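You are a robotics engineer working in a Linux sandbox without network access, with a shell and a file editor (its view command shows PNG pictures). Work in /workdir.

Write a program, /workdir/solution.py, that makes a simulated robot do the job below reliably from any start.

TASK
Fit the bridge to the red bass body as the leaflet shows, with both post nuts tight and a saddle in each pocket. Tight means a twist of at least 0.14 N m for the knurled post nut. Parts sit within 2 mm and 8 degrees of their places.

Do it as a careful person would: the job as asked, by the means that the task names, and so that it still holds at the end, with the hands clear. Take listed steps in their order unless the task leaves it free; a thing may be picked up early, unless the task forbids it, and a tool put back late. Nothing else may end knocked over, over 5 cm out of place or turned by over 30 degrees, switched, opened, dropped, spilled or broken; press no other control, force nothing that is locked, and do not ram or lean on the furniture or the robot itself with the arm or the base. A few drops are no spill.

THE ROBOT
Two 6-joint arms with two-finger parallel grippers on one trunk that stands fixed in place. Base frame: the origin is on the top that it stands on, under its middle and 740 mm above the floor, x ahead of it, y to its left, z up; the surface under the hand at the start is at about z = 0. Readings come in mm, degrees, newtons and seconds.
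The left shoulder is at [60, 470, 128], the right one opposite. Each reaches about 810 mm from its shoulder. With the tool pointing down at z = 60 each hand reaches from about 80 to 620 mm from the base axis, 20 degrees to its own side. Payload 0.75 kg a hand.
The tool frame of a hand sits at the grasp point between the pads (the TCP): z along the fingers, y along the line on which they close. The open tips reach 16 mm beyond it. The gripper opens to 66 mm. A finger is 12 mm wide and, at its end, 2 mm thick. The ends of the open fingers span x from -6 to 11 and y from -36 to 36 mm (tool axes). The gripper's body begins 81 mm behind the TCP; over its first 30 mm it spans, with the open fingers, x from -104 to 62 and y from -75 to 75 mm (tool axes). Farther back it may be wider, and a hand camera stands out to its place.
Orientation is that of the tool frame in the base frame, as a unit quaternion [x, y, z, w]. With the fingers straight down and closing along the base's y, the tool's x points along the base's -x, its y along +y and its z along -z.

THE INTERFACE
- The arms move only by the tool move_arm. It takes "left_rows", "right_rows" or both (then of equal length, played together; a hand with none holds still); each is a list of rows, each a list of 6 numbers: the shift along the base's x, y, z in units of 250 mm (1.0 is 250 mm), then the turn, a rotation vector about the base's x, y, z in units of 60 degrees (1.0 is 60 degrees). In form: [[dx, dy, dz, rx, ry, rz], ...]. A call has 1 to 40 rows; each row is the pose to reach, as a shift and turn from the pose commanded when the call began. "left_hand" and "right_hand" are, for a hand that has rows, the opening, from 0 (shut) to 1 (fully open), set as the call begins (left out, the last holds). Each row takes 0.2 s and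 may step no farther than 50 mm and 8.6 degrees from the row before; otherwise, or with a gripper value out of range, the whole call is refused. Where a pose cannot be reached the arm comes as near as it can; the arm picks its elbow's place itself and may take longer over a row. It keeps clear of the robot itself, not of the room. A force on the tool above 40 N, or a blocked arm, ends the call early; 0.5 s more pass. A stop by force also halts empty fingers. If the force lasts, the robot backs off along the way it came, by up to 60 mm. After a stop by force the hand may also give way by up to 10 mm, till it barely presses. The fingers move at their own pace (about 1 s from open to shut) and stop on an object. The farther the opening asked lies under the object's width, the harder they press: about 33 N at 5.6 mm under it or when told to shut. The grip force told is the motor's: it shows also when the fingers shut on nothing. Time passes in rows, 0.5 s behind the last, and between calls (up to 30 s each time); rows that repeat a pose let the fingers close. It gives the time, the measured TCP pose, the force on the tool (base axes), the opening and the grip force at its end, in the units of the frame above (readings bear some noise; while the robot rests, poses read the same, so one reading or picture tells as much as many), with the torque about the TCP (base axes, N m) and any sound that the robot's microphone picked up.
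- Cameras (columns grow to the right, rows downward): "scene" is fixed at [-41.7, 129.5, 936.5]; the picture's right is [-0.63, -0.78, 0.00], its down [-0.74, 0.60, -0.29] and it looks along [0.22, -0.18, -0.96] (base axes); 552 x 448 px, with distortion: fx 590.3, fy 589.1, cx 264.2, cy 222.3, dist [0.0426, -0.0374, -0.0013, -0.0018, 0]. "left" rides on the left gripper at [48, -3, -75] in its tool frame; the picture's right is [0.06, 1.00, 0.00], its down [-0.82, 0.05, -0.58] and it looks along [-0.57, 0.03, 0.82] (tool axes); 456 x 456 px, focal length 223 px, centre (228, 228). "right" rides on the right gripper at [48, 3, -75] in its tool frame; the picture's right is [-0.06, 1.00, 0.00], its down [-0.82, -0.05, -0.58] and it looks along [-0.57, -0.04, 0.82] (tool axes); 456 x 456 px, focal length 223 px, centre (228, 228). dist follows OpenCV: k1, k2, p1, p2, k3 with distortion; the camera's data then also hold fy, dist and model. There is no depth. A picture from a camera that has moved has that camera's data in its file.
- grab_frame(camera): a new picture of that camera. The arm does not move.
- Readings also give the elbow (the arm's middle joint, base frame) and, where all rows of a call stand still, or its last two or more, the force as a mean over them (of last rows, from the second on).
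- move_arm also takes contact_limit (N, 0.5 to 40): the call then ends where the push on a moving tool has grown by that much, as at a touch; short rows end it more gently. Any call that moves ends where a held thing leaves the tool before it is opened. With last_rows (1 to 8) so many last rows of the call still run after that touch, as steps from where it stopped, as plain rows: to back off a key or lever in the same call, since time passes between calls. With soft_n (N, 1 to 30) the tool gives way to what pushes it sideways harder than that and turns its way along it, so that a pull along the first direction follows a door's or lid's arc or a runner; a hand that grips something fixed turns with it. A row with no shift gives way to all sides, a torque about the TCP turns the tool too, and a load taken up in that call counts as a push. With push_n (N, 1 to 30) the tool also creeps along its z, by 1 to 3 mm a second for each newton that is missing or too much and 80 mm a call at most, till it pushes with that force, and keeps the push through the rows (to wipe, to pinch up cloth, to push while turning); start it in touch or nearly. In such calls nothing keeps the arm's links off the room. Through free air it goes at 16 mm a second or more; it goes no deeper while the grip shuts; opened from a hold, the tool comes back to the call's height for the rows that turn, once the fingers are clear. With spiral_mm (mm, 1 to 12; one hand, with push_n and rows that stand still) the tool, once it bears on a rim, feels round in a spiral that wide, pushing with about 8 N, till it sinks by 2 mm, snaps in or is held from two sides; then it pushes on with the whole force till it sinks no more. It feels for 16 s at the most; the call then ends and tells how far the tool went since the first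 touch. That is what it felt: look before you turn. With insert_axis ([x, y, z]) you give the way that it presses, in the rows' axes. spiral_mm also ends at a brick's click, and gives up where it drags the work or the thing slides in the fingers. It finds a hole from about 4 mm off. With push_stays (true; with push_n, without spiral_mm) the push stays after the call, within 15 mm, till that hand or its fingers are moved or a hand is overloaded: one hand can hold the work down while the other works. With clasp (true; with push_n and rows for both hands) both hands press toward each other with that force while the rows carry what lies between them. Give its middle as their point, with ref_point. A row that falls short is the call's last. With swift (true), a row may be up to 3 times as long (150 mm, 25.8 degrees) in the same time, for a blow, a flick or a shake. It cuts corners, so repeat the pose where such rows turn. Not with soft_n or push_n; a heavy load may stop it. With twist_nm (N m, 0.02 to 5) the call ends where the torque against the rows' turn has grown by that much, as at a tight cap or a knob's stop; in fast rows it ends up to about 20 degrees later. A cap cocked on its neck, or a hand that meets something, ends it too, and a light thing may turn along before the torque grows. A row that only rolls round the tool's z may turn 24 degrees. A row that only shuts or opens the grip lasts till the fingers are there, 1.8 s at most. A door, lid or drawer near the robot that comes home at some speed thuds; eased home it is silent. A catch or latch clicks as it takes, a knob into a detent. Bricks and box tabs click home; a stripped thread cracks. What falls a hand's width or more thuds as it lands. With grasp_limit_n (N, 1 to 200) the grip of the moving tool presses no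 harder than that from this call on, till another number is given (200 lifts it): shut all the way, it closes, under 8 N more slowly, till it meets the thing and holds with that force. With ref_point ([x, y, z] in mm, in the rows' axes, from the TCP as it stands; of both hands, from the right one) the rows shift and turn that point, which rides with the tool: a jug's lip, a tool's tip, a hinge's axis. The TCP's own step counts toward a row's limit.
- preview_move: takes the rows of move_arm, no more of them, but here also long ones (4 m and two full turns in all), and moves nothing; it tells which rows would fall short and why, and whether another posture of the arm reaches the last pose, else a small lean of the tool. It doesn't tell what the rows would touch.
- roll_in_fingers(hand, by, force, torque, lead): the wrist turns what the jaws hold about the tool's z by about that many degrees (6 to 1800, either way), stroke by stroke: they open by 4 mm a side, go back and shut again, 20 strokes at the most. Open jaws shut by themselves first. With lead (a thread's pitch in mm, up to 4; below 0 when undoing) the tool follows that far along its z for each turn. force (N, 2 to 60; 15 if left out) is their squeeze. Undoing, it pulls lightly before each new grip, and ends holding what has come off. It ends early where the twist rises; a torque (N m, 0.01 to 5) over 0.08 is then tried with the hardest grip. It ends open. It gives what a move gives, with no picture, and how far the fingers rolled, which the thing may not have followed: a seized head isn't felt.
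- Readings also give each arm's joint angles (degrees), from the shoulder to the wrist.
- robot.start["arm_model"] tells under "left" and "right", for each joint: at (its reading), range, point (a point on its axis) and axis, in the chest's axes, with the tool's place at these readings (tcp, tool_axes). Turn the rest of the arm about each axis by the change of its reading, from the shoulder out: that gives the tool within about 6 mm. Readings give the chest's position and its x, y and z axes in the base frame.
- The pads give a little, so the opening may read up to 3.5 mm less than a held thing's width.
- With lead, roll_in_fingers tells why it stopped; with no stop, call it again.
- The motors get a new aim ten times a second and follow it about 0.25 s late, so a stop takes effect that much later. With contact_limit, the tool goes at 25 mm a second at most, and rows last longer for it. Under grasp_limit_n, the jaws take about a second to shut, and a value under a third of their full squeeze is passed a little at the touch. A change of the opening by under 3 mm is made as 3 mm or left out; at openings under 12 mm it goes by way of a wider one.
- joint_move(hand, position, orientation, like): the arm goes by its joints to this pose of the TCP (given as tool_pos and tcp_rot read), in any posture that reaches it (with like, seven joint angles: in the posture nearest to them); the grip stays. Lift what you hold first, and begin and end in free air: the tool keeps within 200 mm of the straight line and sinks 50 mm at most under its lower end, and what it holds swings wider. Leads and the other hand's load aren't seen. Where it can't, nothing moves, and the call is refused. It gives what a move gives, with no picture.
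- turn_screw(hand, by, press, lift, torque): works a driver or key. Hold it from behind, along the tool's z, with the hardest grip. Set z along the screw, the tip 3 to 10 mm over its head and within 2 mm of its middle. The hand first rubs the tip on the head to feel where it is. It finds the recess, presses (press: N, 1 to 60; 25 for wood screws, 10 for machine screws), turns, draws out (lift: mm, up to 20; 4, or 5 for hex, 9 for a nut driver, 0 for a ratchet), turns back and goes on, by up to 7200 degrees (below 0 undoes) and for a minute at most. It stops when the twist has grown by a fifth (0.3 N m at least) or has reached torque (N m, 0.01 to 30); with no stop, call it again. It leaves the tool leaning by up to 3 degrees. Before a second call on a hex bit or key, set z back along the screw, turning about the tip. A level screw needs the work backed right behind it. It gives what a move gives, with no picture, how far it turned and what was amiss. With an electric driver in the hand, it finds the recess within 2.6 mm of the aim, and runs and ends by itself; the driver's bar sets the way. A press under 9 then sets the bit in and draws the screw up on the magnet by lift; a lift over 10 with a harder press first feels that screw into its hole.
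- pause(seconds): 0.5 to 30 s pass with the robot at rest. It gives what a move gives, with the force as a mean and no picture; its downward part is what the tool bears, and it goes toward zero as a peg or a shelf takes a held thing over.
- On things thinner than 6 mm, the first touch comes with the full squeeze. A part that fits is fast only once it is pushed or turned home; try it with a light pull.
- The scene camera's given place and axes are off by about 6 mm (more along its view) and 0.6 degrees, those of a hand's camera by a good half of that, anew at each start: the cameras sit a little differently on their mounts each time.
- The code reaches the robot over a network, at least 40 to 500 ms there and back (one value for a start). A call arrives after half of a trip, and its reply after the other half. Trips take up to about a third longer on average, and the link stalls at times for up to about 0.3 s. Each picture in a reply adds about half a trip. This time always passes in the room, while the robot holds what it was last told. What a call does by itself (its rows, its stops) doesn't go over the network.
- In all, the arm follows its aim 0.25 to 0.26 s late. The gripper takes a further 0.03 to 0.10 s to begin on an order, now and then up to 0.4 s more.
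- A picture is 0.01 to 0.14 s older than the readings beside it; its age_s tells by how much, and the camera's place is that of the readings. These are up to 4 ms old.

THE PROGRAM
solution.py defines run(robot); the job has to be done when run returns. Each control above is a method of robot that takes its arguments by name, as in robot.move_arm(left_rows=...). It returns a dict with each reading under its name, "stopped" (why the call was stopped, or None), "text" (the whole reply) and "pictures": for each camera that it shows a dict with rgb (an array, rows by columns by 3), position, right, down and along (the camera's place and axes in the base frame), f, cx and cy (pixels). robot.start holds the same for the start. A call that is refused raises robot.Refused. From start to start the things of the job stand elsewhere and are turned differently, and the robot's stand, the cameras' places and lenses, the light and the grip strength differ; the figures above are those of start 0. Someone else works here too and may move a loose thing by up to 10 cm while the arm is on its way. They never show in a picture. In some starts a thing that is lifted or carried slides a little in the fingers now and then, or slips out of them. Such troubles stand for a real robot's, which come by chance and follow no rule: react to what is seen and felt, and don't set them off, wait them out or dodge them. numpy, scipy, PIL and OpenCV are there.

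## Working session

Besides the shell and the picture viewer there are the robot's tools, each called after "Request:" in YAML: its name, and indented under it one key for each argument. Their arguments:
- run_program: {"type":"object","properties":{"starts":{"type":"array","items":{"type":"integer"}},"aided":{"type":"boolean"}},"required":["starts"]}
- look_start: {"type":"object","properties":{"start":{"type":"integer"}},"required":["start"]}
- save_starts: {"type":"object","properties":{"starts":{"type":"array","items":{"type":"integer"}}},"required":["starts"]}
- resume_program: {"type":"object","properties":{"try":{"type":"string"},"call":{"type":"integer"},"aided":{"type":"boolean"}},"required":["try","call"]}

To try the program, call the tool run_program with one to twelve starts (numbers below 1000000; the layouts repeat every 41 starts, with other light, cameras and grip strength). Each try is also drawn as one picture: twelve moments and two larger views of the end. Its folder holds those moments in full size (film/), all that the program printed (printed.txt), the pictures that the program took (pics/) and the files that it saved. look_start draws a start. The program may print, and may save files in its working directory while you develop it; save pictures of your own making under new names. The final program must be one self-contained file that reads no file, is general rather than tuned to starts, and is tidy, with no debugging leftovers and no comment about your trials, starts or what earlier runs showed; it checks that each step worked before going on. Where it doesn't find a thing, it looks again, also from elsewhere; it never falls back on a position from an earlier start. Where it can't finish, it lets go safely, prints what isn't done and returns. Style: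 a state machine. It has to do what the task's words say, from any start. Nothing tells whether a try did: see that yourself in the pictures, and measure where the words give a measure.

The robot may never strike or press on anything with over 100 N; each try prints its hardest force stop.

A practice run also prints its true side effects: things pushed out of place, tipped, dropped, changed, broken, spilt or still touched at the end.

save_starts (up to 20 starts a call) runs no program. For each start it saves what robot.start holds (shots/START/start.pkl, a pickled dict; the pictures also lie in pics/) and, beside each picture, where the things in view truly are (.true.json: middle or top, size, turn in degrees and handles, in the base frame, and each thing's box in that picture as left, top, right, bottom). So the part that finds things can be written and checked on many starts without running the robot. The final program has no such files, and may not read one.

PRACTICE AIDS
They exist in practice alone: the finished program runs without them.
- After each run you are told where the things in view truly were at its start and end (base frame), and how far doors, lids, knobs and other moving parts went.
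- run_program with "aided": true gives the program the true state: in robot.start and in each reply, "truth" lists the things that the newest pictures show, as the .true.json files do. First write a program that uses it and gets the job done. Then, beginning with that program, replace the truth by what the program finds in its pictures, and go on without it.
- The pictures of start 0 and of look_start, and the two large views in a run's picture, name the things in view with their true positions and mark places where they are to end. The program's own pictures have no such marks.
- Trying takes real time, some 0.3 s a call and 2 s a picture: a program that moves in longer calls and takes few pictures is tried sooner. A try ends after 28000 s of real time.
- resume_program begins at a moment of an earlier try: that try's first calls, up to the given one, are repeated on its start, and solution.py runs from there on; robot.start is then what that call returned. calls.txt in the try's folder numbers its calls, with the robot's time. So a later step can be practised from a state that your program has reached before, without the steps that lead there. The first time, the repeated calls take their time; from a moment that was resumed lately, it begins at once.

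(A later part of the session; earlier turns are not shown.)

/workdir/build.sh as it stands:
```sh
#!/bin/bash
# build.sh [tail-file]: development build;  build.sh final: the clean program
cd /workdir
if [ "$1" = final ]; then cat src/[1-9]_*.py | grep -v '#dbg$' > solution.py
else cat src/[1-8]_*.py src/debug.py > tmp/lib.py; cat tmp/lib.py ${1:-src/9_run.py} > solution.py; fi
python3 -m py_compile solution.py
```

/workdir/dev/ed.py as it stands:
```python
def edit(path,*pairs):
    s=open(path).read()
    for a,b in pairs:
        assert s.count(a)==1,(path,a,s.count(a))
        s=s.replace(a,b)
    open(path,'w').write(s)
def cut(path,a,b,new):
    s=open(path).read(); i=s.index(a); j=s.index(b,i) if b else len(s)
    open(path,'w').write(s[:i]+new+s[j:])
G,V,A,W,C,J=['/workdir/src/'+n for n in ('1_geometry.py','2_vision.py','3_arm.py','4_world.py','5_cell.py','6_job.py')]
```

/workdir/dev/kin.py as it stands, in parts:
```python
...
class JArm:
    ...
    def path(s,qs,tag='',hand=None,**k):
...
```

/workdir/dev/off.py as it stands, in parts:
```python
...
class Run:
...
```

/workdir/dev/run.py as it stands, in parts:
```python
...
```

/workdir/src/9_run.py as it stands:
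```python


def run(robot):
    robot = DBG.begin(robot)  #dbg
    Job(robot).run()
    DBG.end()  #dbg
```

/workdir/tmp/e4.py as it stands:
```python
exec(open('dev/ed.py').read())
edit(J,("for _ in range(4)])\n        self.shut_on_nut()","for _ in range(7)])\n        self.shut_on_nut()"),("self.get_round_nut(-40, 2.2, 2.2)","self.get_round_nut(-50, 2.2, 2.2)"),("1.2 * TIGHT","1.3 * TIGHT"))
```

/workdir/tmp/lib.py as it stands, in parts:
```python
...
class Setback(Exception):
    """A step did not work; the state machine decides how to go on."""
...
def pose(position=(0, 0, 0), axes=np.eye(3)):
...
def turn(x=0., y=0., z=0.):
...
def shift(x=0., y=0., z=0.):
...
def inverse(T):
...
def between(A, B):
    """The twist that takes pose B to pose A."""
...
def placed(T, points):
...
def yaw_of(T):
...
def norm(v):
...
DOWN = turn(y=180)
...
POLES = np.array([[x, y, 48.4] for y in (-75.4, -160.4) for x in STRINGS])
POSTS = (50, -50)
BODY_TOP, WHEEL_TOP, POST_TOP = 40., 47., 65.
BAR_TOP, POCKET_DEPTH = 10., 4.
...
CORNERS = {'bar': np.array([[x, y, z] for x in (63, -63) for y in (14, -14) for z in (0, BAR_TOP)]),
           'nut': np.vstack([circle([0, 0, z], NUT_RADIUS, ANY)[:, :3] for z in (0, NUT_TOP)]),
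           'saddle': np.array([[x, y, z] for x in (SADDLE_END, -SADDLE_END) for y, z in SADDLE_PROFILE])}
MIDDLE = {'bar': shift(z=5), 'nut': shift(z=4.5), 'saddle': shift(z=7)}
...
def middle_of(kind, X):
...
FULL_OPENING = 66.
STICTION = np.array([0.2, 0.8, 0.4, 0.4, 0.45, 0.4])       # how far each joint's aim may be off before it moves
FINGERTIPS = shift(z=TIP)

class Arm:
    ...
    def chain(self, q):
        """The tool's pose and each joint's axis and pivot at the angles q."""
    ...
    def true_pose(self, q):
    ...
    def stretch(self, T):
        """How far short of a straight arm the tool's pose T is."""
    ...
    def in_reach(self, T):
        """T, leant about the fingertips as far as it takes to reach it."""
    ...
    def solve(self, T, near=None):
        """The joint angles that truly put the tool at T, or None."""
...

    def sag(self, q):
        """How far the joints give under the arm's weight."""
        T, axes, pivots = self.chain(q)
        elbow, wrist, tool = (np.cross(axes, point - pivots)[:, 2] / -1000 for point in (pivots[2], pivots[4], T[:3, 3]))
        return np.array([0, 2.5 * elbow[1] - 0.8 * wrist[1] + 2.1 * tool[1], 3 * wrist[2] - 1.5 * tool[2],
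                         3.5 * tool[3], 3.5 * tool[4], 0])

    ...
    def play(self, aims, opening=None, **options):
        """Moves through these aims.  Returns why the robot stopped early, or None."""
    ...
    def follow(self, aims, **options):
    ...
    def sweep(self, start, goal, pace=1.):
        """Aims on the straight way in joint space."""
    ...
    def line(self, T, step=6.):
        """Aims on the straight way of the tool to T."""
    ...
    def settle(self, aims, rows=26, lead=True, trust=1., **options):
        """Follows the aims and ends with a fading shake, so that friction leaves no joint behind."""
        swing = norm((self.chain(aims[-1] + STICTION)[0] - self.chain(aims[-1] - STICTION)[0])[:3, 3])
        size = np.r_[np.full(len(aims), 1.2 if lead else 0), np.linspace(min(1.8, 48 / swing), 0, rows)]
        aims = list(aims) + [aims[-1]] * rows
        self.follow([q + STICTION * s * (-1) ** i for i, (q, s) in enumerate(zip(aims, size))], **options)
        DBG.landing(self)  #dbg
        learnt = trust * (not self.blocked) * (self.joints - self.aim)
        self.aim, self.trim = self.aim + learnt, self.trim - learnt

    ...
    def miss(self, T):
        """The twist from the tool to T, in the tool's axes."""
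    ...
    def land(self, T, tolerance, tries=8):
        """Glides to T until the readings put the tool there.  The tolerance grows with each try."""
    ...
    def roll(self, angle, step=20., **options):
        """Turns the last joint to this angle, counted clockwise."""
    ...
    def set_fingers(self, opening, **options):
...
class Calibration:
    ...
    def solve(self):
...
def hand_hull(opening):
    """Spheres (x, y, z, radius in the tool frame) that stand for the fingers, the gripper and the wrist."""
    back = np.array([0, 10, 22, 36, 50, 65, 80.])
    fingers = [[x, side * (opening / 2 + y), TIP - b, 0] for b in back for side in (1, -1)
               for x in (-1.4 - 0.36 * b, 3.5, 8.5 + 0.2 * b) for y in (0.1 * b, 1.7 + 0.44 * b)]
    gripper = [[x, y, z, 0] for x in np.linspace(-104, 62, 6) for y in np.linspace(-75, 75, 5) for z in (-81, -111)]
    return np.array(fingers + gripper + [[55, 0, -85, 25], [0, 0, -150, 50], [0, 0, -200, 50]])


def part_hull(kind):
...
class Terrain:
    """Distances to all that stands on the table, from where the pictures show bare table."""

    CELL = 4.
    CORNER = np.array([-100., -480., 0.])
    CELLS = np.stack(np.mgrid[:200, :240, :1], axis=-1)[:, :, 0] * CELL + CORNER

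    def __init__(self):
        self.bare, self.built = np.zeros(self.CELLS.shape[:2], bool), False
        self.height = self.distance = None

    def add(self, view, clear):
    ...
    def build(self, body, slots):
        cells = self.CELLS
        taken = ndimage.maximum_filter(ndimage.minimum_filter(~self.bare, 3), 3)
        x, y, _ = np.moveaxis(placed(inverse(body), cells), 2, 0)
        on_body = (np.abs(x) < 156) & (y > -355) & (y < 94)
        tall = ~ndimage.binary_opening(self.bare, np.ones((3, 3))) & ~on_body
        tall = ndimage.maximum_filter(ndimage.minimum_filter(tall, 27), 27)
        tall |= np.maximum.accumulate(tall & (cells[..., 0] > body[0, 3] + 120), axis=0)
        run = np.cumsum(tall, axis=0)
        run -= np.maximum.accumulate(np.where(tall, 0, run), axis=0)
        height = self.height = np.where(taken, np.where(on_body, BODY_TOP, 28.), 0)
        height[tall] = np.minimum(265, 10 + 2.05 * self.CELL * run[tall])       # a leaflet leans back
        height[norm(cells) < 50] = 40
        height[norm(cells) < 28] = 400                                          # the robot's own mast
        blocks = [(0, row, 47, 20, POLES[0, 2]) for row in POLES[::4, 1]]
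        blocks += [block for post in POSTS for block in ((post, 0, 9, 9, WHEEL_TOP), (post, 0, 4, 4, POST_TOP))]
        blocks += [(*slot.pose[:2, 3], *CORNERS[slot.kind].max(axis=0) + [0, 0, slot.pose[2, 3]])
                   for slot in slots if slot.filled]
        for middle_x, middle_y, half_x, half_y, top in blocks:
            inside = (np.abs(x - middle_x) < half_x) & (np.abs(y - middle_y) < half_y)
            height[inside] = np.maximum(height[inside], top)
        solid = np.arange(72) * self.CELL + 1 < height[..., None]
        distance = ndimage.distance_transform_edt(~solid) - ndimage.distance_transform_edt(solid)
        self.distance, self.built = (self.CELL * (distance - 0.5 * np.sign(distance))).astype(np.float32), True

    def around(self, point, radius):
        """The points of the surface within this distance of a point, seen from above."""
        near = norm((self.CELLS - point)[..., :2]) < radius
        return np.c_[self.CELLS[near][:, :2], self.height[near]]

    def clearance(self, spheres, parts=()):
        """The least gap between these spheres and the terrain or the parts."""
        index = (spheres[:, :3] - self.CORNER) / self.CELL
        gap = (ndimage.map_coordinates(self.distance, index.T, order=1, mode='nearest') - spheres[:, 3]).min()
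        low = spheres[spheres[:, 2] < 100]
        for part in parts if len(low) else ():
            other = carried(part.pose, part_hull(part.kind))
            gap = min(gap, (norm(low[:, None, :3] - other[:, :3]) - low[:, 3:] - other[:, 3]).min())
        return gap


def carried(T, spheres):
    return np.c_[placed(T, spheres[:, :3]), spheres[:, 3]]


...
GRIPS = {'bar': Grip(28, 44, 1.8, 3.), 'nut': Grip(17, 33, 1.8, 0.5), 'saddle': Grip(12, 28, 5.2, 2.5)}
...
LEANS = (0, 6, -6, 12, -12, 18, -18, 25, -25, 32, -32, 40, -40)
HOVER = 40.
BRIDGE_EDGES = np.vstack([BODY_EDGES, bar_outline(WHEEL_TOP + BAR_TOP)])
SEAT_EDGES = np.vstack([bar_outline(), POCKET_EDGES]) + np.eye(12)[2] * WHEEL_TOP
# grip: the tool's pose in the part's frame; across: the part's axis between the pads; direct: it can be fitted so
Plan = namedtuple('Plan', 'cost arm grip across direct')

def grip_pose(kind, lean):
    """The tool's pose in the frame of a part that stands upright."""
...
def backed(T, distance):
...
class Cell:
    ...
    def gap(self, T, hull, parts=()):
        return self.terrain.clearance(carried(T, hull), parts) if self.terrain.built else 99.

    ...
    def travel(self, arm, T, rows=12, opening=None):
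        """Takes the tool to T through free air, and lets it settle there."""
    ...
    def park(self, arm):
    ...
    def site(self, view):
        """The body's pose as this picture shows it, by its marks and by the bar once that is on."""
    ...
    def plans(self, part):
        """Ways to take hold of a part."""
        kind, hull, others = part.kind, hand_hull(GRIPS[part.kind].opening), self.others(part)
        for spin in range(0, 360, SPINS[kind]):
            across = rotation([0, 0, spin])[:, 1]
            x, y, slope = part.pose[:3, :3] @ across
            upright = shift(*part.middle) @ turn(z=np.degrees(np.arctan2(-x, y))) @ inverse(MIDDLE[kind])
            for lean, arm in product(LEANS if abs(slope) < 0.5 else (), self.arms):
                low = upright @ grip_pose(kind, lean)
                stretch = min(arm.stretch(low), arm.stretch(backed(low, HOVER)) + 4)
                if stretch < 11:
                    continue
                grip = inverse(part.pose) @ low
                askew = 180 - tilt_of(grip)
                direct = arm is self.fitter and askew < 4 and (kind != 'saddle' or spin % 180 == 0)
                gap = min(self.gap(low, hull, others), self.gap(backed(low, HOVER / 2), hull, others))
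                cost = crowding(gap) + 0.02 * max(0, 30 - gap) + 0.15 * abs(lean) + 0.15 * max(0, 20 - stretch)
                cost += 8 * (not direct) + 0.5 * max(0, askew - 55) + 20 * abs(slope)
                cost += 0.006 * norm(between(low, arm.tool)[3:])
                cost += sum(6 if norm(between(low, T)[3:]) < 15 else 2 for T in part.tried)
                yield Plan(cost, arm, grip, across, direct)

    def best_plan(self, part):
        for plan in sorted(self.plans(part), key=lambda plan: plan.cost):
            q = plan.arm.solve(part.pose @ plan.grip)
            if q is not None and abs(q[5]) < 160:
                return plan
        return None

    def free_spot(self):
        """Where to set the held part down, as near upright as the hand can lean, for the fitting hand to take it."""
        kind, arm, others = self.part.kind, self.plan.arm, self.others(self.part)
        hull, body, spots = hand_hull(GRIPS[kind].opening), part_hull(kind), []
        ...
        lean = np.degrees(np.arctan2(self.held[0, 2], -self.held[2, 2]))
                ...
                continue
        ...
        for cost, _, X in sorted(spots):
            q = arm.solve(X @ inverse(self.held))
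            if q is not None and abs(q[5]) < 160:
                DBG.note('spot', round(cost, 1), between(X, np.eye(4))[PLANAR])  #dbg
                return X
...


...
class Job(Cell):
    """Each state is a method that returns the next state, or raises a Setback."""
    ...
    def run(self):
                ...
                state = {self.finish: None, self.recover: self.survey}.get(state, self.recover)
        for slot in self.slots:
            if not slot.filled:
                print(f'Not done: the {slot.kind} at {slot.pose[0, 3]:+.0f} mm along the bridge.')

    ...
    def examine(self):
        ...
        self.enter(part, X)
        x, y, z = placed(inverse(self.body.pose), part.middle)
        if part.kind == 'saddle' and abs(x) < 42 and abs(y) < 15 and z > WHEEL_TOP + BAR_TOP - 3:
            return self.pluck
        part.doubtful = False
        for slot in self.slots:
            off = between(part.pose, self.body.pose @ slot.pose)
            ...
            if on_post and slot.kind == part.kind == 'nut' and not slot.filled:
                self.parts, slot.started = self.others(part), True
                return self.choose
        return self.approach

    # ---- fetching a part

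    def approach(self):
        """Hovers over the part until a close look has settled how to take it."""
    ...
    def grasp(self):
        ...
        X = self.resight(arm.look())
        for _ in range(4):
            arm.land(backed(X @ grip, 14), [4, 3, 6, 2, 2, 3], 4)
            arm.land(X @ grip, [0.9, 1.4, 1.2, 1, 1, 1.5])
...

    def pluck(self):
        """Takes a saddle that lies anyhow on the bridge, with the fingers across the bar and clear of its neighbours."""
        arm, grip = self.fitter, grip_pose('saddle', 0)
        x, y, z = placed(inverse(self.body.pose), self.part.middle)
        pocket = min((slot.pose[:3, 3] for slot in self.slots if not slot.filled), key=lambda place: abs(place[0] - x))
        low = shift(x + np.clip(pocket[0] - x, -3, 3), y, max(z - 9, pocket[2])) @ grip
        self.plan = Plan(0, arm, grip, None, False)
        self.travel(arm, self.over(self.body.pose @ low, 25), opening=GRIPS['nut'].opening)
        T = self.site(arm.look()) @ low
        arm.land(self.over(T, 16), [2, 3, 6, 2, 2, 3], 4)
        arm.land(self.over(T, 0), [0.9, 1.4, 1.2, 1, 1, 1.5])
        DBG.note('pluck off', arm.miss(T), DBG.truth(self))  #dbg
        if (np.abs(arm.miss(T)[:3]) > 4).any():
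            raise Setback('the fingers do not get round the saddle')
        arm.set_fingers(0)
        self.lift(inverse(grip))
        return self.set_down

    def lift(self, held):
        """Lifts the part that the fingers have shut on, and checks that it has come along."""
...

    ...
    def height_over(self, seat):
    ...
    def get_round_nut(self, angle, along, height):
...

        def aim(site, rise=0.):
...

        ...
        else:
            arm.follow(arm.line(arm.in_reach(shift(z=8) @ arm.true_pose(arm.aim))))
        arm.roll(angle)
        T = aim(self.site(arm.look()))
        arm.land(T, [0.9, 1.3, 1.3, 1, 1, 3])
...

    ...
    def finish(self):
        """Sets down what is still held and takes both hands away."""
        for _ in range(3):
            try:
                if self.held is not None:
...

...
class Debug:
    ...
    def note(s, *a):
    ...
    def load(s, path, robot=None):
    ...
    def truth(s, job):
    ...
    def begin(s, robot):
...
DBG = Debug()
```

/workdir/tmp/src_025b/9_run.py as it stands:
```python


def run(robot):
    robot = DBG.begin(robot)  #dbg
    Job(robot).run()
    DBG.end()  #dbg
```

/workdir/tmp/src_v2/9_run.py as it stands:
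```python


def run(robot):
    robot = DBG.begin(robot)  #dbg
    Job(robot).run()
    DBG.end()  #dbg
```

View /tmp/m.png

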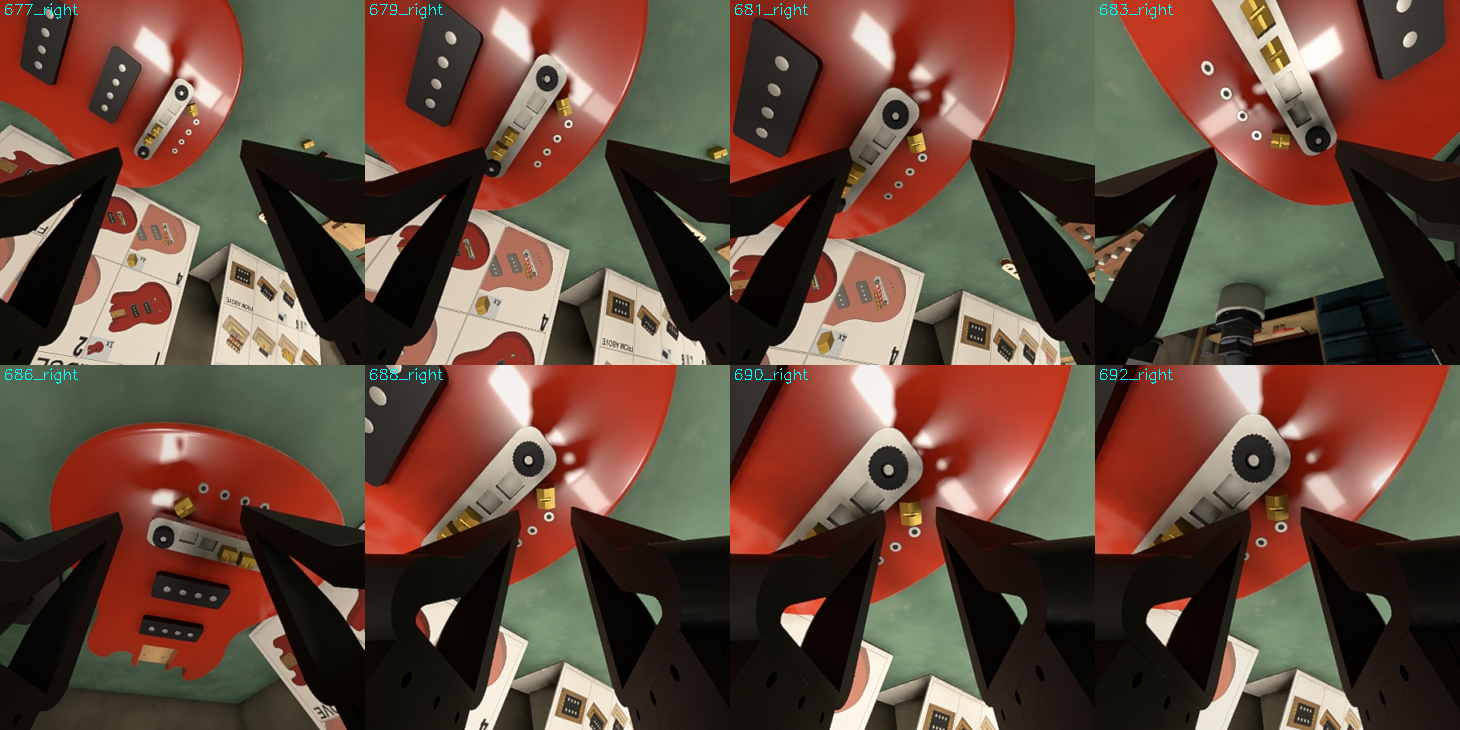

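```bash
cd /workdir && cat > dev/dither2.py <<'E'
def run(robot):
    robot = DBG.begin(robot); job = Job(robot); arm = job.left; rng = np.random.default_rng(0)
    job.park(job.right)
    S = STICTION
    def fade(amp, rows=26, signs=(1,1,1,1,1,1), hold=1, power=1, scale=(1,1,1,1,1,1)):
        a = amp * np.linspace(1, 0, rows) ** power
        return [S * signs * np.array(scale) * s * (-1) ** (i // hold) for i, s in enumerate(a)]
    def quad(amp, rows=28):
        a = amp * np.linspace(1, 0, rows); ph = np.array([0, 0, 1, 0, 1, 0])
        return [S * s * (-1.) ** ((i + ph) // 2) for i, s in enumerate(a)]
    schemes = {'now': fade(1.8), 'opp': fade(1.8, signs=(1,1,-1,1,1,1)), 'opp2': fade(1.8, signs=(1,1,-1,1,-1,1), scale=(1,1,1.8,1,1,1)),
               'long': fade(1.8, 36), 'pow': fade(1.8, 34, power=1.6), 'half': fade(1.3, 30, hold=2), 'halfopp': fade(1.3, 30, hold=2, signs=(1,1,-1,1,1,1)),
               'noelbow': fade(1.8, scale=(1,1.2,0,1,1,1)), 'elbow': fade(1.8, scale=(1,0.6,2,1,1,1))}
    for r in (588, 540, 420):
        d = np.array([370, -458.]); d = d / norm(d) * r + [60, 470]
        T = shift(*d, 125) @ DOWN; q = arm.solve(T); arm.follow(arm.sweep(arm.aim, arm.solve(shift(z=40) @ T) if arm.solve(shift(z=40) @ T) is not None else q)); arm.follow(arm.sweep(arm.aim, q))
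        print('radius', r, 'q', q)
        for name, rows in schemes.items():
            out = []
            for k in range(8):
                off = S * rng.uniform(-2, 2, 6) * [1, 0.7, 1, 1, 1, 1]; jit = rng.uniform(-.15, .15, 6)
                try: stopped = arm.play([q + off] * 3 + [q + jit] + [q + jit + x for x in rows])
                except robot.Refused as e: print(name, 'refused'); break
                out.append(np.r_[between(arm.tool, arm.true_pose(q + jit))[:3], (arm.joints - q - jit)[:5]])
                if stopped: print('stopped')
            if out: out = np.array(out); print('  %-8s' % name, 'sd', out.std(0), 'mean z %.1f' % out[:, 2].mean())
E
./build.sh dev/dither2.py
```

```text
(no output)
```

Request:
run_program:
  starts: [28]
  aided: true

```text
start 28: the program crashed; ended at 4 s after 1 calls; force stops 0; side effects: none; picture: runs/041_start28/film.png
truly, at the start (base frame, mm): bridge bar middle [343.0, 199.0, 5.0], turned -83.0 degrees; brass saddle middle [229.0, 206.0, 8.0], turned -106.0 degrees; brass saddle middle [435.0, 198.0, 8.0], turned 16.0 degrees; brass saddle middle [457.0, 278.0, 8.0], turned 93.0 degrees; brass saddle middle [272.0, 127.0, 8.0], turned 40.0 degrees; knurled post nut middle [486.0, 228.0, 5.0], turned 31.0 degrees; pole piece middle [301.0, 343.0, 19.0], turned 90.0 degrees; pole piece middle [301.0, 309.0, 19.0], turned 90.0 degrees; pole piece middle [301.0, 377.0, 19.0], turned 90.0 degrees; wound coil middle [368.0, 360.0, 6.0], turned -88.0 degrees; pole piece middle [265.0, 343.0, 19.0], turned 90.0 degrees; pole piece middle [265.0, 309.0, 19.0], turned 90.0 degrees; wound coil middle [428.0, 360.0, 6.0], turned -93.0 degrees; pole piece middle [301.0, 411.0, 19.0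], turned 90.0 degrees; pole piece middle [265.0, 377.0, 19.0], turned 90.0 degrees; red bass body middle [383.0, -124.0, 32.0], turned -90.0 degrees
truly, at the end (base frame, mm): bridge bar middle [343.0, 199.0, 5.0], turned -83.0 degrees; brass saddle middle [229.0, 206.0, 8.0], turned -106.0 degrees; brass saddle middle [435.0, 198.0, 8.0], turned 16.0 degrees; brass saddle middle [457.0, 278.0, 8.0], turned 93.0 degrees; brass saddle middle [272.0, 127.0, 8.0], turned 40.0 degrees; knurled post nut middle [486.0, 228.0, 5.0], turned 31.0 degrees; pole piece middle [301.0, 343.0, 19.0], turned 90.0 degrees; pole piece middle [301.0, 309.0, 19.0], turned 90.0 degrees; pole piece middle [301.0, 377.0, 19.0], turned 90.0 degrees; wound coil middle [368.0, 360.0, 6.0], turned -88.0 degrees; pole piece middle [265.0, 343.0, 19.0], turned 90.0 degrees; pole piece middle [265.0, 309.0, 19.0], turned 90.0 degrees; wound coil middle [428.0, 360.0, 6.0], turned -93.0 degrees; pole piece middle [301.0, 411.0, 19.0], turned 90.0 degrees; pole piece middle [265.0, 377.0, 19.0], turned 90.0 degrees; pole piece middle [265.0, 411.0, 19.0], turned 90.0 degrees
Traceback (most recent call last):
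  File "solution.py", line 1929, in run
    T = shift(*d, 125) @ DOWN; q = arm.solve(T); arm.follow(arm.sweep(arm.aim, arm.solve(shift(z=40) @ T) if arm.solve(shift(z=40) @ T) is not None else q)); arm.follow(arm.sweep(arm.aim, q))
                                                            ~~~~~~~~~^^^^^^^^^^^^^^^^^^^^^^^^^^^^^^^^^^^^^^^^^^^^^^^^^^^^^^^^^^^^^^^^^^^^^^^^^^^^^^^^^^^^^^
  File "solution.py", line 708, in sweep
    fine = start + np.linspace(0, 1, 9)[:, None] * (goal - start)
                                                    ~~~~~^~~~~~~
TypeError: unsupported operand type(s) for -: 'NoneType' and 'float'
```

```bash
cd /workdir && python3 - <<'E'
s=open('dev/dither2.py').read()
s=s.replace("for r in (588, 540, 420):","for r in (586, 540, 420):").replace("d = np.array([370, -458.])","d = np.array([300, -508.])")
s=s.replace("T = shift(*d, 125) @ DOWN; q = arm.solve(T); arm.follow(arm.sweep(arm.aim, arm.solve(shift(z=40) @ T) if arm.solve(shift(z=40) @ T) is not None else q)); arm.follow(arm.sweep(arm.aim, q))",
"T = shift(*d, 102) @ DOWN; q = arm.solve(T); print(arm.stretch(T)); arm.follow(arm.sweep(arm.aim, q - [0, 6, 0, 0, 0, 0])); arm.follow(arm.sweep(arm.aim, q))")
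open('dev/dither2.py','w').write(s)
E
./build.sh dev/dither2.py; python3 - <<'E'
exec(open('/workdir/dev/off.py').read())
r=Run('040_start28'); a=r.job.left
for R in (586,540,420):
    d=np.array([300,-508.]); d=d/norm(d)*R+[60,470]; T=shift(*d,102)@DOWN; print(d,a.stretch(T),a.solve(T))
E
```

```text
[357.98 -34.58] -5.573128698740788 None
[334.59   5.03] 38.38050348761965 [59.43 40.65 52.25  0.04 87.14 59.38]
[273.57 108.35] 151.13260710888477 [59.43 15.43 93.97  0.05 70.63 59.37]
```

```bash
cd /workdir && python3 - <<'E'
s=open('dev/dither2.py').read()
i=s.index("    for r in (586"); j=s.index("        print('radius'")
s=s[:i]+"""    for r, q in enumerate(np.array([[59, 50.5, 31, 1, 92, 60], [59.4, 40, 52, 0, 87, 60], [59.4, 15, 94, 0, 70.6, 60]])):
        arm.follow(arm.sweep(arm.aim, q - [0, 6, 0, 0, 0, 0])); arm.follow(arm.sweep(arm.aim, q))
"""+s[j:]
open('dev/dither2.py','w').write(s)
E
./build.sh dev/dither2.py
```

```text
(no output)
```

Request:
run_program:
  starts: [28]
  aided: true

```text
start 28: the program ran to its end; ended at 1614 s after 223 calls; force stops 0; side effects: none; picture: runs/042_start28/film.png
truly, at the start (base frame, mm): bridge bar middle [343.0, 199.0, 5.0], turned -83.0 degrees; brass saddle middle [229.0, 206.0, 8.0], turned -106.0 degrees; brass saddle middle [435.0, 198.0, 8.0], turned 16.0 degrees; brass saddle middle [457.0, 278.0, 8.0], turned 93.0 degrees; brass saddle middle [272.0, 127.0, 8.0], turned 40.0 degrees; knurled post nut middle [486.0, 228.0, 5.0], turned 31.0 degrees; pole piece middle [301.0, 343.0, 19.0], turned 90.0 degrees; pole piece middle [301.0, 309.0, 19.0], turned 90.0 degrees; pole piece middle [301.0, 377.0, 19.0], turned 90.0 degrees; wound coil middle [368.0, 360.0, 6.0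], turned -88.0 degrees; pole piece middle [265.0, 343.0, 19.0], turned 90.0 degrees; pole piece middle [265.0, 309.0, 19.0], turned 90.0 degrees; wound coil middle [428.0, 360.0, 6.0], turned -93.0 degrees; pole piece middle [301.0, 411.0, 19.0], turned 90.0 degrees; pole piece middle [265.0, 377.0, 19.0], turned 90.0 degrees; red bass body middle [383.0, -124.0, 32.0], turned -90.0 degrees
truly, at the end (base frame, mm): bridge bar middle [343.0, 199.0, 5.0], turned -83.0 degrees; brass saddle middle [229.0, 206.0, 8.0], turned -106.0 degrees; brass saddle middle [435.0, 198.0, 8.0], turned 16.0 degrees; brass saddle middle [457.0, 278.0, 8.0], turned 93.0 degrees; brass saddle middle [272.0, 127.0, 8.0], turned 40.0 degrees; knurled post nut middle [486.0, 228.0, 5.0], turned 31.0 degrees; pole piece middle [265.0, 309.0, 19.0], turned 90.0 degrees; pole piece middle [301.0, 309.0, 19.0], turned 90.0 degrees; pole piece middle [265.0, 343.0, 19.0], turned 90.0 degrees; pole piece middle [301.0, 343.0, 19.0], turned 90.0 degrees; red bass body middle [383.0, -124.0, 32.0], turned -90.0 degrees; pole piece middle [265.0, 377.0, 19.0], turned 90.0 degrees; pole piece middle [301.0, 377.0, 19.0], turned 90.0 degrees; wound coil middle [368.0, 360.0, 6.0], turned -88.0 degrees; wound coil middle [428.0, 360.0, 6.0], turned -93.0 degrees; pole piece middle [265.0, 411.0, 19.0], turned 90.0 degrees
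radius 0 q [59.  50.5 31.   1.  92.  60. ]
  now      sd [0.33 0.48 5.13 0.04 0.23 0.78 0.07 0.53] mean z -0.2
  opp      sd [0.47 0.43 3.43 0.02 0.22 0.52 0.06 0.26] mean z -1.4
  opp2     sd [0.43 0.4  2.79 0.05 0.34 0.7  0.02 0.44] mean z -0.3
  long     sd [0.26 0.5  2.4  0.05 0.28 0.52 0.08 0.36] mean z -2.8
  pow      sd [0.33 0.3  3.62 0.03 0.2  0.45 0.06 0.37] mean z -0.9
  half     sd [0.3  0.51 4.39 0.03 0.12 0.71 0.1  0.46] mean z -0.9
  halfopp  sd [0.32 0.36 3.25 0.02 0.16 0.34 0.04 0.25] mean z -0.0
  noelbow  sd [0.46 0.38 4.4  0.03 0.33 0.34 0.07 0.2 ] mean z -4.2
  elbow    sd [0.32 0.29 2.22 0.04 0.24 0.48 0.11 0.29] mean z -1.5
radius 1 q [59.4 40.  52.   0.  87.  60. ]
  now      sd [0.56 0.66 2.05 0.05 0.11 0.26 0.09 0.22] mean z -0.8
  opp      sd [0.31 0.3  0.9  0.03 0.1  0.17 0.11 0.15] mean z -0.7
  opp2     sd [0.25 0.36 0.83 0.06 0.09 0.24 0.11 0.21] mean z 0.3
  long     sd [0.44 0.38 1.29 0.05 0.07 0.22 0.05 0.23] mean z -0.1
  pow      sd [0.25 0.39 2.54 0.02 0.16 0.41 0.06 0.36] mean z -0.4
  half     sd [0.41 0.42 1.5  0.03 0.08 0.2  0.09 0.22] mean z 0.3
  halfopp  sd [0.3  0.4  1.23 0.02 0.08 0.19 0.06 0.23] mean z 0.5
  noelbow  sd [0.31 0.59 2.03 0.06 0.18 0.22 0.08 0.22] mean z -1.4
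  elbow    sd [0.55 0.48 1.14 0.06 0.14 0.23 0.09 0.21] mean z 0.2
radius 2 q [59.4 15.  94.   0.  70.6 60. ]
  now      sd [0.3  0.43 0.8  0.05 0.09 0.11 0.11 0.17] mean z -1.3
  opp      sd [0.35 0.43 0.3  0.03 0.07 0.09 0.07 0.09] mean z -1.4
  opp2     sd [0.27 0.48 0.92 0.06 0.1  0.12 0.11 0.07] mean z -1.4
  long     sd [0.54 0.31 0.83 0.08 0.08 0.11 0.07 0.12] mean z -1.0
  pow      sd [0.36 0.49 0.72 0.04 0.08 0.09 0.07 0.16] mean z -1.3
  half     sd [0.32 0.48 0.7  0.06 0.06 0.11 0.05 0.1 ] mean z -0.6
  halfopp  sd [0.42 0.64 0.68 0.05 0.08 0.08 0.11 0.15] mean z -1.1
  noelbow  sd [0.58 0.55 0.24 0.08 0.06 0.09 0.11 0.12] mean z -0.8
  elbow    sd [0.34 0.37 0.47 0.07 0.13 0.16 0.06 0.2 ] mean z -0.9
```

```bash
cd /workdir && python3 - <<'E'
s=open('dev/dither2.py').read()
i=s.index("    schemes = {"); j=s.index("    for r, q in")
s=s[:i]+"""    O = (1,1,-1,1,1,1)
    schemes = {'opp': fade(1.8, signs=O), 'big': fade(2.4, signs=O), 'long': fade(1.8, 36, signs=O), 'e1.5': fade(1.8, signs=O, scale=(1,1,1.5,1,1,1)),
               'e2s.7': fade(1.8, signs=O, scale=(1,.7,2,1,1,1)), 'w-': fade(1.8, signs=(1,1,-1,1,-1,1)), 'e1.5long': fade(1.9, 36, signs=O, scale=(1,1,1.5,1,1,1))}
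"""+s[j:]
s=s.replace("for k in range(8):","for k in range((16, 10, 8)[r]):")
open('dev/dither2.py','w').write(s)
E
./build.sh dev/dither2.py
```

```text
(no output)
```

Request:
run_program:
  starts: [9]
  aided: true

```text
start 9: the program ran to its end; ended at 1723 s after 245 calls; force stops 0; side effects: none; picture: runs/043_start9/film.png
truly, at the start (base frame, mm): bridge bar middle [73.0, 153.0, 5.0], turned -46.0 degrees; brass saddle middle [408.0, 171.0, 8.0], turned 7.0 degrees; brass saddle middle [305.0, 135.0, 8.0], turned 37.0 degrees; brass saddle middle [435.0, 227.0, 8.0], turned -67.0 degrees; brass saddle middle [369.0, 150.0, 8.0], turned 44.0 degrees; knurled post nut middle [154.0, 34.0, 5.0], turned 147.0 degrees; knurled post nut middle [205.0, 206.0, 5.0], turned 78.0 degrees; red bass body middle [383.0, -124.0, 32.0], turned -90.0 degrees; pole piece middle [301.0, 309.0, 19.0], turned 90.0 degrees; pole piece middle [265.0, 309.0, 19.0], turned 90.0 degrees; pole piece middle [301.0, 343.0, 19.0], turned 90.0 degrees; pole piece middle [265.0, 343.0, 19.0], turned 90.0 degrees; pole piece middle [301.0, 377.0, 19.0], turned 90.0 degrees; pole piece middle [265.0, 377.0, 19.0], turned 90.0 degrees; pole piece middle [301.0, 411.0, 19.0], turned 90.0 degrees; pole piece middle [265.0, 411.0, 19.0], turned 90.0 degrees
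truly, at the end (base frame, mm): bridge bar middle [73.0, 153.0, 5.0], turned -46.0 degrees; brass saddle middle [408.0, 171.0, 8.0], turned 7.0 degrees; brass saddle middle [305.0, 135.0, 8.0], turned 37.0 degrees; brass saddle middle [435.0, 227.0, 8.0], turned -67.0 degrees; brass saddle middle [369.0, 150.0, 8.0], turned 44.0 degrees; knurled post nut middle [154.0, 34.0, 5.0], turned 147.0 degrees; knurled post nut middle [205.0, 206.0, 5.0], turned 78.0 degrees; pole piece middle [265.0, 309.0, 19.0], turned 90.0 degrees; pole piece middle [301.0, 309.0, 19.0], turned 90.0 degrees; red bass body middle [383.0, -124.0, 32.0], turned -90.0 degrees; pole piece middle [265.0, 343.0, 19.0], turned 90.0 degrees; pole piece middle [301.0, 343.0, 19.0], turned 90.0 degrees; pole piece middle [265.0, 377.0, 19.0], turned 90.0 degrees; pole piece middle [301.0, 377.0, 19.0], turned 90.0 degrees; wound coil middle [368.0, 360.0, 6.0], turned -88.0 degrees; wound coil middle [428.0, 360.0, 6.0], turned -93.0 degrees
radius 0 q [59.  50.5 31.   1.  92.  60. ]
  opp      sd [0.47 0.33 3.06 0.06 0.18 0.6  0.1  0.42] mean z 1.0
  big      sd [0.42 0.39 3.4  0.03 0.22 0.8  0.09 0.51] mean z 0.5
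  long     sd [0.41 0.26 2.35 0.04 0.25 0.5  0.09 0.35] mean z 0.6
  e1.5     sd [0.33 0.36 2.8  0.04 0.22 0.62 0.06 0.46] mean z -0.4
  e2s.7    sd [0.38 0.43 2.28 0.03 0.18 0.59 0.09 0.38] mean z 2.0
  w-       sd [0.5  0.41 2.35 0.05 0.16 0.41 0.07 0.27] mean z 0.9
  e1.5long sd [0.33 0.36 2.52 0.03 0.16 0.65 0.09 0.43] mean z 0.2
radius 1 q [59.4 40.  52.   0.  87.  60. ]
  opp      sd [0.51 0.39 1.02 0.03 0.1  0.18 0.06 0.24] mean z 0.5
  big      sd [0.6  0.38 1.72 0.05 0.16 0.22 0.06 0.19] mean z 0.3
  long     sd [0.25 0.34 0.95 0.04 0.14 0.16 0.08 0.15] mean z 0.9
  e1.5     sd [0.43 0.32 1.58 0.05 0.11 0.28 0.1  0.26] mean z 0.5
  e2s.7    sd [0.42 0.33 1.45 0.04 0.1  0.2  0.06 0.15] mean z 1.9
  w-       sd [0.36 0.58 1.28 0.03 0.08 0.26 0.09 0.17] mean z -0.3
  e1.5long sd [0.41 0.31 1.73 0.04 0.12 0.21 0.05 0.15] mean z 0.1
radius 2 q [59.4 15.  94.   0.  70.6 60. ]
  opp      sd [0.72 0.23 0.61 0.09 0.07 0.08 0.11 0.13] mean z -1.3
  big      sd [0.53 0.56 0.33 0.08 0.06 0.08 0.11 0.07] mean z -0.8
  long     sd [0.4  0.27 0.47 0.05 0.08 0.09 0.08 0.06] mean z -0.9
  e1.5     sd [0.28 0.34 0.55 0.04 0.06 0.09 0.1  0.1 ] mean z -1.4
  e2s.7    sd [0.32 0.19 1.18 0.05 0.12 0.09 0.05 0.12] mean z 0.1
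  w-       sd [0.34 0.3  0.74 0.05 0.03 0.13 0.06 0.14] mean z -1.4
  e1.5long sd [0.23 0.28 0.6  0.05 0.06 0.07 0.08 0.06] mean z -1.2
```

```bash
cd /workdir && python3 - <<'E'
exec(open('dev/ed.py').read())
edit(A,
('''STICTION = np.array([0.2, 0.8, 0.4, 0.4, 0.45, 0.4])       # how far each joint's aim may be off before it moves
''','''# how far each joint's aim may be off before it moves; the elbow shakes against the shoulder to keep the tool calm
SHAKE = np.array([0.2, 0.8, -0.4, 0.4, 0.45, 0.4])
'''),
('''self.chain(aims[-1] + STICTION)[0] - self.chain(aims[-1] - STICTION)[0])''','''self.chain(aims[-1] + SHAKE)[0] - self.chain(aims[-1] - SHAKE)[0])'''),
('''[q + STICTION * s * (-1) ** i''','''[q + SHAKE * s * (-1) ** i'''))
edit(W,
('''    back = np.array([0, 10, 22, 36, 50, 65, 80.])''','''    back = np.array([0, 6, 12, 22, 36, 50, 65, 80.])'''),
('''    """Distances to all that stands on the table, from where the pictures show bare table."""
''','''    """Distances to all that stands on the table: a grid from where the pictures show no bare table, and boxes
    (middle and half size in the body's frame) for the pickups, the posts and the fitted parts.
    """
'''),
('''        self.height = self.distance = None
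''','''        self.height = self.distance = self.boxes = self.frame = None
'''),
('''        cells = self.CELLS
        taken''','''        cells, self.frame = self.CELLS, inverse(body)
        taken'''),
('''np.moveaxis(placed(inverse(body), cells), 2, 0)''','''np.moveaxis(placed(self.frame, cells), 2, 0)'''))
cut(W,"        blocks = [(0, row","    def around(",'''        solid = np.arange(72) * self.CELL + 1 < height[..., None]
        distance = ndimage.distance_transform_edt(~solid) - ndimage.distance_transform_edt(solid)
        self.distance, self.built = (self.CELL * (distance - 0.5 * np.sign(distance))).astype(np.float32), True
        boxes = [(0, row, 0, 47, 20, POLES[0, 2]) for row in POLES[::4, 1]]
        boxes += [(post, 0, 0, *half) for post in POSTS for half in ((9, 9, WHEEL_TOP), (3, 3, POST_TOP))]
        boxes += [(*slot.pose[:2, 3], 0, *CORNERS[slot.kind].max(axis=0) + [0, 0, slot.pose[2, 3]])
                  for slot in slots if slot.filled]
        self.boxes = np.array(boxes)
        for middle_x, middle_y, _, half_x, half_y, top in boxes:
            inside = (np.abs(x - middle_x) < half_x) & (np.abs(y - middle_y) < half_y)
            height[inside] = np.maximum(height[inside], top)

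''')
cut(W,"    def clearance(","def carried(",'''    def gaps(self, spheres, parts=()):
        """For each of these spheres, the gap to the terrain or to the parts."""
        points = spheres[:, :3]
        gaps = ndimage.map_coordinates(self.distance, (points - self.CORNER).T / self.CELL, order=1, mode='nearest')
        low = points[:, 2] < 110
        beyond = np.abs(placed(self.frame, points[low])[:, None] - self.boxes[:, :3]) - self.boxes[:, 3:]
        others = np.vstack([carried(part.pose, part_hull(part.kind)) for part in parts] + [np.zeros((0, 4))])
        to_boxes = norm(np.maximum(beyond, 0)) + np.minimum(beyond.max(axis=2), 0)
        to_parts = norm(points[low, None] - others[:, :3]) - others[:, 3]
        gaps[low] = np.c_[gaps[low], to_boxes, to_parts].min(axis=1)
        return gaps - spheres[:, 3]


''')
edit(C,
('''self.terrain.clearance(carried(T, hull), parts) if''','''self.terrain.gaps(carried(T, hull), parts).min() if'''),
('''Plan = namedtuple('Plan', 'cost arm grip across direct')''','''Plan = namedtuple('Plan', 'cost gap arm grip across direct')'''),
('''yield Plan(cost, arm, grip, across, direct)''','''yield Plan(cost, gap, arm, grip, across, direct)'''),
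('''    def free_spot(self):''','''    def roomiest_grip(self, arm):
        """The tool's pose round the part in work that leaves the fingers most room, however the part is turned.

        Returns that pose, and the grip that it would be if the part stood upright and square to the fingers.
        """
        part, options = self.part, []
        hull, others = np.vstack([hand_hull(WIDE), hand_hull(GRIPS[part.kind].width + 4)]), self.others(part)
        for yaw, lean, aside, rise in product(range(0, 360, 15), (0, 15, -15, 30, -30), (0, 3, -3), (-2, 0, 2)):
            X = shift(*part.middle) @ turn(z=yaw_of(self.body.pose) + yaw) @ inverse(MIDDLE[part.kind])
            T = X @ shift(aside, 0, rise) @ grip_pose(part.kind, lean)
            if (T @ FINGERTIPS)[2, 3] > 1 and arm.stretch(T) > 11:
                squeeze = np.maximum(0, 4 - self.terrain.gaps(carried(shift(z=2.5) @ T, hull), others))
                cost = squeeze @ squeeze + 0.3 * abs(lean) + abs(aside) + 2 * rise
                cost += sum(8 * (norm(between(T, tried)[3:]) < 20) for tried in part.tried)
                options.append((cost + 0.01 * norm(between(T, arm.tool)[3:]), len(options), T, inverse(X) @ T))
        for cost, _, T, grip in sorted(options):
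            q = arm.solve(T)
            if q is not None and abs(q[5]) < 160:
                DBG.note('roomiest', round(cost, 1), between(inverse(self.body.pose) @ T, DOWN))  #dbg
                return T, grip
        raise Setback(f'the {part.kind} is out of reach')

    def free_spot(self):'''),
('''HOVER = 40.
''','''HOVER = 40.
WIDE = 33.                                                  # an opening that goes round a nut or saddle any way
'''))
edit(J,
('''        for slot in self.slots:
            near = norm(middle_of(''','''        if norm((self.body.pose[:3, 3] - part.middle)[:2]) < 75:
            for view in views:
                self.site(view)
            self.terrain.build(self.body.pose, self.slots)
        for slot in self.slots:
            near = norm(middle_of('''),
('''        x, y, z = placed(inverse(self.body.pose), part.middle)
        if part.kind == 'saddle' and abs(x) < 42 and abs(y) < 15 and z > WHEEL_TOP + BAR_TOP - 3:
            return self.pluck
        part.doubtful = False
''',''),
('''                self.parts, slot.started = self.others(part), True
                return self.choose
        return self.approach
''','''                self.parts, slot.started = self.others(part), True
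                return self.choose
        plan = self.best_plan(part)
        awkward = plan is None or plan.gap < 1.5 or score < 0.65 or len(part.tried) % 3 == 2
        part.doubtful = awkward and part.kind != 'bar'
        return self.pluck if part.doubtful else self.approach
'''),
('''        for _ in range(4):
            arm.land(backed(X @ grip, 14)''','''        for _ in range(3):
            arm.land(backed(X @ grip, 14)'''),
('''            arm.follow(arm.line(arm.in_reach(shift(z=8) @ arm.true_pose(arm.aim))))
        arm.roll(angle)
''','''            for rise in (9, 15, 21):
                arm.follow(arm.line(aim(self.body.pose, rise)))
                if self.height_over(aim(self.body.pose)) > 2:
                    break
        if arm.roll(angle):
            raise Setback('the fingers catch on the bridge')
'''))
cut(J,"    def pluck(self):","    def lift(",'''    def pluck(self):
        """Takes a part out of a tight or unclear place, to set it on the open table."""
        arm = self.arm
        T, grip = self.roomiest_grip(arm)
        self.plan = Plan(0, 0, arm, grip, None, False)
        self.travel(arm, arm.in_reach(backed(T, 30)), opening=WIDE)
        arm.land(arm.in_reach(backed(T, 18)), [2, 3, 6, 2, 2, 3], 4)
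        arm.land(T, [0.9, 1.4, 1.2, 1, 1, 1.5])
        DBG.note('pluck off', arm.miss(T), DBG.truth(self))  #dbg
        if (np.abs(arm.miss(T)[:3]) > 4).any():
            raise Setback(f'the fingers do not get round the {self.part.kind}')
        arm.set_fingers(0)
        self.lift(inverse(grip))
        return self.set_down

''')
E
./build.sh dev/run.py; cat > /tmp/t.py <<'E'
exec(open('/workdir/tmp/lib.py').read())
import glob,time
for run,call in (('040_start17',626),('040_start17',701),('040_start10',451),('038_start2',402),('039_start13',558)):
    f=sorted(glob.glob('/workdir/runs/%s/ck/%03d_*.pkl'%(run,call)),key=os.path.getmtime)[-1]
    j=DBG.load(f); t=time.process_time()
    p=j.best_plan(j.part); t1=time.process_time()
    print(run,call,'middle',placed(inverse(j.body.pose),j.part.middle),'plan',p and (round(p.cost,1),round(p.gap,1)))
    T,g=j.roomiest_grip(j.arm); t2=time.process_time()
    print('   gap',j.gap(T,hand_hull(WIDE)).round(1),'cpu',round(t1-t,2),round(t2-t1,2))
j.held=inverse(g); j.plan=Plan(0,0,j.arm,g,None,False); t=time.process_time(); j.free_spot(); print(time.process_time()-t)
E
python3 /tmp/t.py
```

```text
040_start17 626 middle [-39.78  25.52  46.68] plan (np.float64(49.2), np.float64(-2.6))
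#0 roomiest -0.8 [-39.78  26.02  58.78   0.    -0.   -90.  ]
   gap 5.1 cpu 0.04 0.56
040_start17 701 middle [-44.35  21.6   46.8 ] plan (np.float64(75.9), np.float64(-6.5))
#0 roomiest 4.3 [-44.35  31.45  57.54 -11.77  11.77  89.44]
   gap 4.1 cpu 0.05 0.75
040_start10 451 middle [10.6  18.96 46.6 ] plan (np.float64(61.1), np.float64(-4.7))
#0 roomiest 28.6 [ 10.6   25.63  58.66 -23.51 -23.51 -87.75]
   gap 2.5 cpu 0.04 0.63
038_start2 402 middle [-9.3  -1.58 62.39] plan (np.float64(58.0), np.float64(-4.0))
#0 roomiest -3.5 [ -6.89  -2.23  74.49   0.    -0.   -15.  ]
   gap 1.6 cpu 0.02 0.56
039_start13 558 middle [-28.87   2.87  59.71] plan (np.float64(50.0), np.float64(-3.6))
#0 roomiest 4.7 [-26.37   2.87  75.81  -0.     0.     0.  ]
   gap 2.9 cpu 0.02 0.53
#0 spot 1.2 [ 280. -120.  -60.]
3.0493675369999993
```

```bash
cd /workdir && python3 - <<'E'
exec(open('dev/ed.py').read())
cut(C,"    def roomiest_grip(","    def free_spot(",'''    def roomiest_plan(self):
        """The way to take the part in work that leaves the fingers most room, however the part is turned.

        Returns the tool's pose, and a plan with the grip as it would be if the part stood square to the fingers.
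        """
        part, options = self.part, []
        hull, others = np.vstack([hand_hull(WIDE), hand_hull(GRIPS[part.kind].width + 4)]), self.others(part)
        for yaw, lean, aside, rise in product(range(0, 360, 15), (0, 15, -15, 30, -30), (0, 3, -3), (-2, 0, 2)):
            grip = shift(aside, 0, rise) @ grip_pose(part.kind, lean)
            T = shift(*part.middle) @ turn(z=yaw_of(self.body.pose) + yaw) @ inverse(MIDDLE[part.kind]) @ grip
            gaps = self.terrain.gaps(carried(shift(z=3) @ T, hull), others)
            cost = np.square(np.maximum(0, 4 - gaps)).sum() + 0.3 * abs(lean) + abs(aside) + 2 * rise
            cost += sum(8 * (norm(between(T, tried)[3:]) < 20) for tried in part.tried)
            cost += 0.01 * norm(between(T, self.arm.tool)[3:])
            options += [(T, Plan(cost + 30 * (arm is not self.arm), gaps.min(), arm, grip, None, False))
                        for arm in self.arms if arm.stretch(T) > 11 and (T @ FINGERTIPS)[2, 3] > 1]
        for T, plan in sorted(options, key=lambda option: option[1].cost):
            if plan.arm.can_work_at(T):
                DBG.note('roomiest', round(plan.cost, 1), between(inverse(self.body.pose) @ T, DOWN))  #dbg
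                return T, plan
        raise Setback(f'the {part.kind} is out of reach')

''')
cut(C,"    def best_plan(","    def roomiest_plan(",'''    def best_plan(self, part):
        plans = sorted(self.plans(part), key=lambda plan: plan.cost)
        return next((plan for plan in plans if plan.arm.can_work_at(part.pose @ plan.grip)), None)

''')
edit(C,('''            q = arm.solve(X @ inverse(self.held))
            if q is not None and abs(q[5]) < 160:
''','''            if arm.can_work_at(X @ inverse(self.held)):
'''))
edit(A,('''    def sag(self, q):''','''    def can_work_at(self, T):
        """Whether the tool reaches T with some roll to spare."""
        q = self.solve(T)
        return q is not None and abs(q[5]) < 160

    def sag(self, q):'''))
edit(J,('''        arm = self.arm
        T, grip = self.roomiest_grip(arm)
        self.plan = Plan(0, 0, arm, grip, None, False)
''','''        T, self.plan = self.roomiest_plan()
        arm = self.plan.arm
'''),
("        self.lift(inverse(grip))\n","        self.lift(inverse(self.plan.grip))\n"),
("        if norm((self.body.pose[:3, 3] - part.middle)[:2]) < 75:","        if self.slots[0].filled and norm((self.body.pose[:3, 3] - part.middle)[:2]) < 75:"))
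E
sed -i "s/^SEED, MOST, CHANCE = .*/SEED, MOST, CHANCE = 1, 5, {'bar': 0.2, 'nut': 0.3, 'saddle': 0.55}/" dev/fault.py; ./build.sh dev/fault.py
sed -i 's/T,g=j.roomiest_grip(j.arm)/T,pl=j.roomiest_plan()/; /^j.held/d' /tmp/t.py; python3 /tmp/t.py | grep -v middle
```

```text
#0 roomiest -1.1 [-39.78  23.02  58.78   0.    -0.   -90.  ]
   gap 3.3 cpu 0.04 0.57
#0 roomiest 4.2 [-44.35  22.1   60.9    0.    -0.   -90.  ]
   gap 2.4 cpu 0.05 0.78
#0 roomiest 28.6 [ 10.6   25.63  58.66 -23.51 -23.51 -87.75]
   gap 2.5 cpu 0.04 0.66
#0 roomiest -3.5 [ -6.89  -2.23  74.49   0.    -0.   -15.  ]
   gap 1.6 cpu 0.02 0.55
#0 roomiest 0.8 [-26.37   2.87  73.81  -0.     0.     0.  ]
   gap 0.9 cpu 0.02 0.54
```

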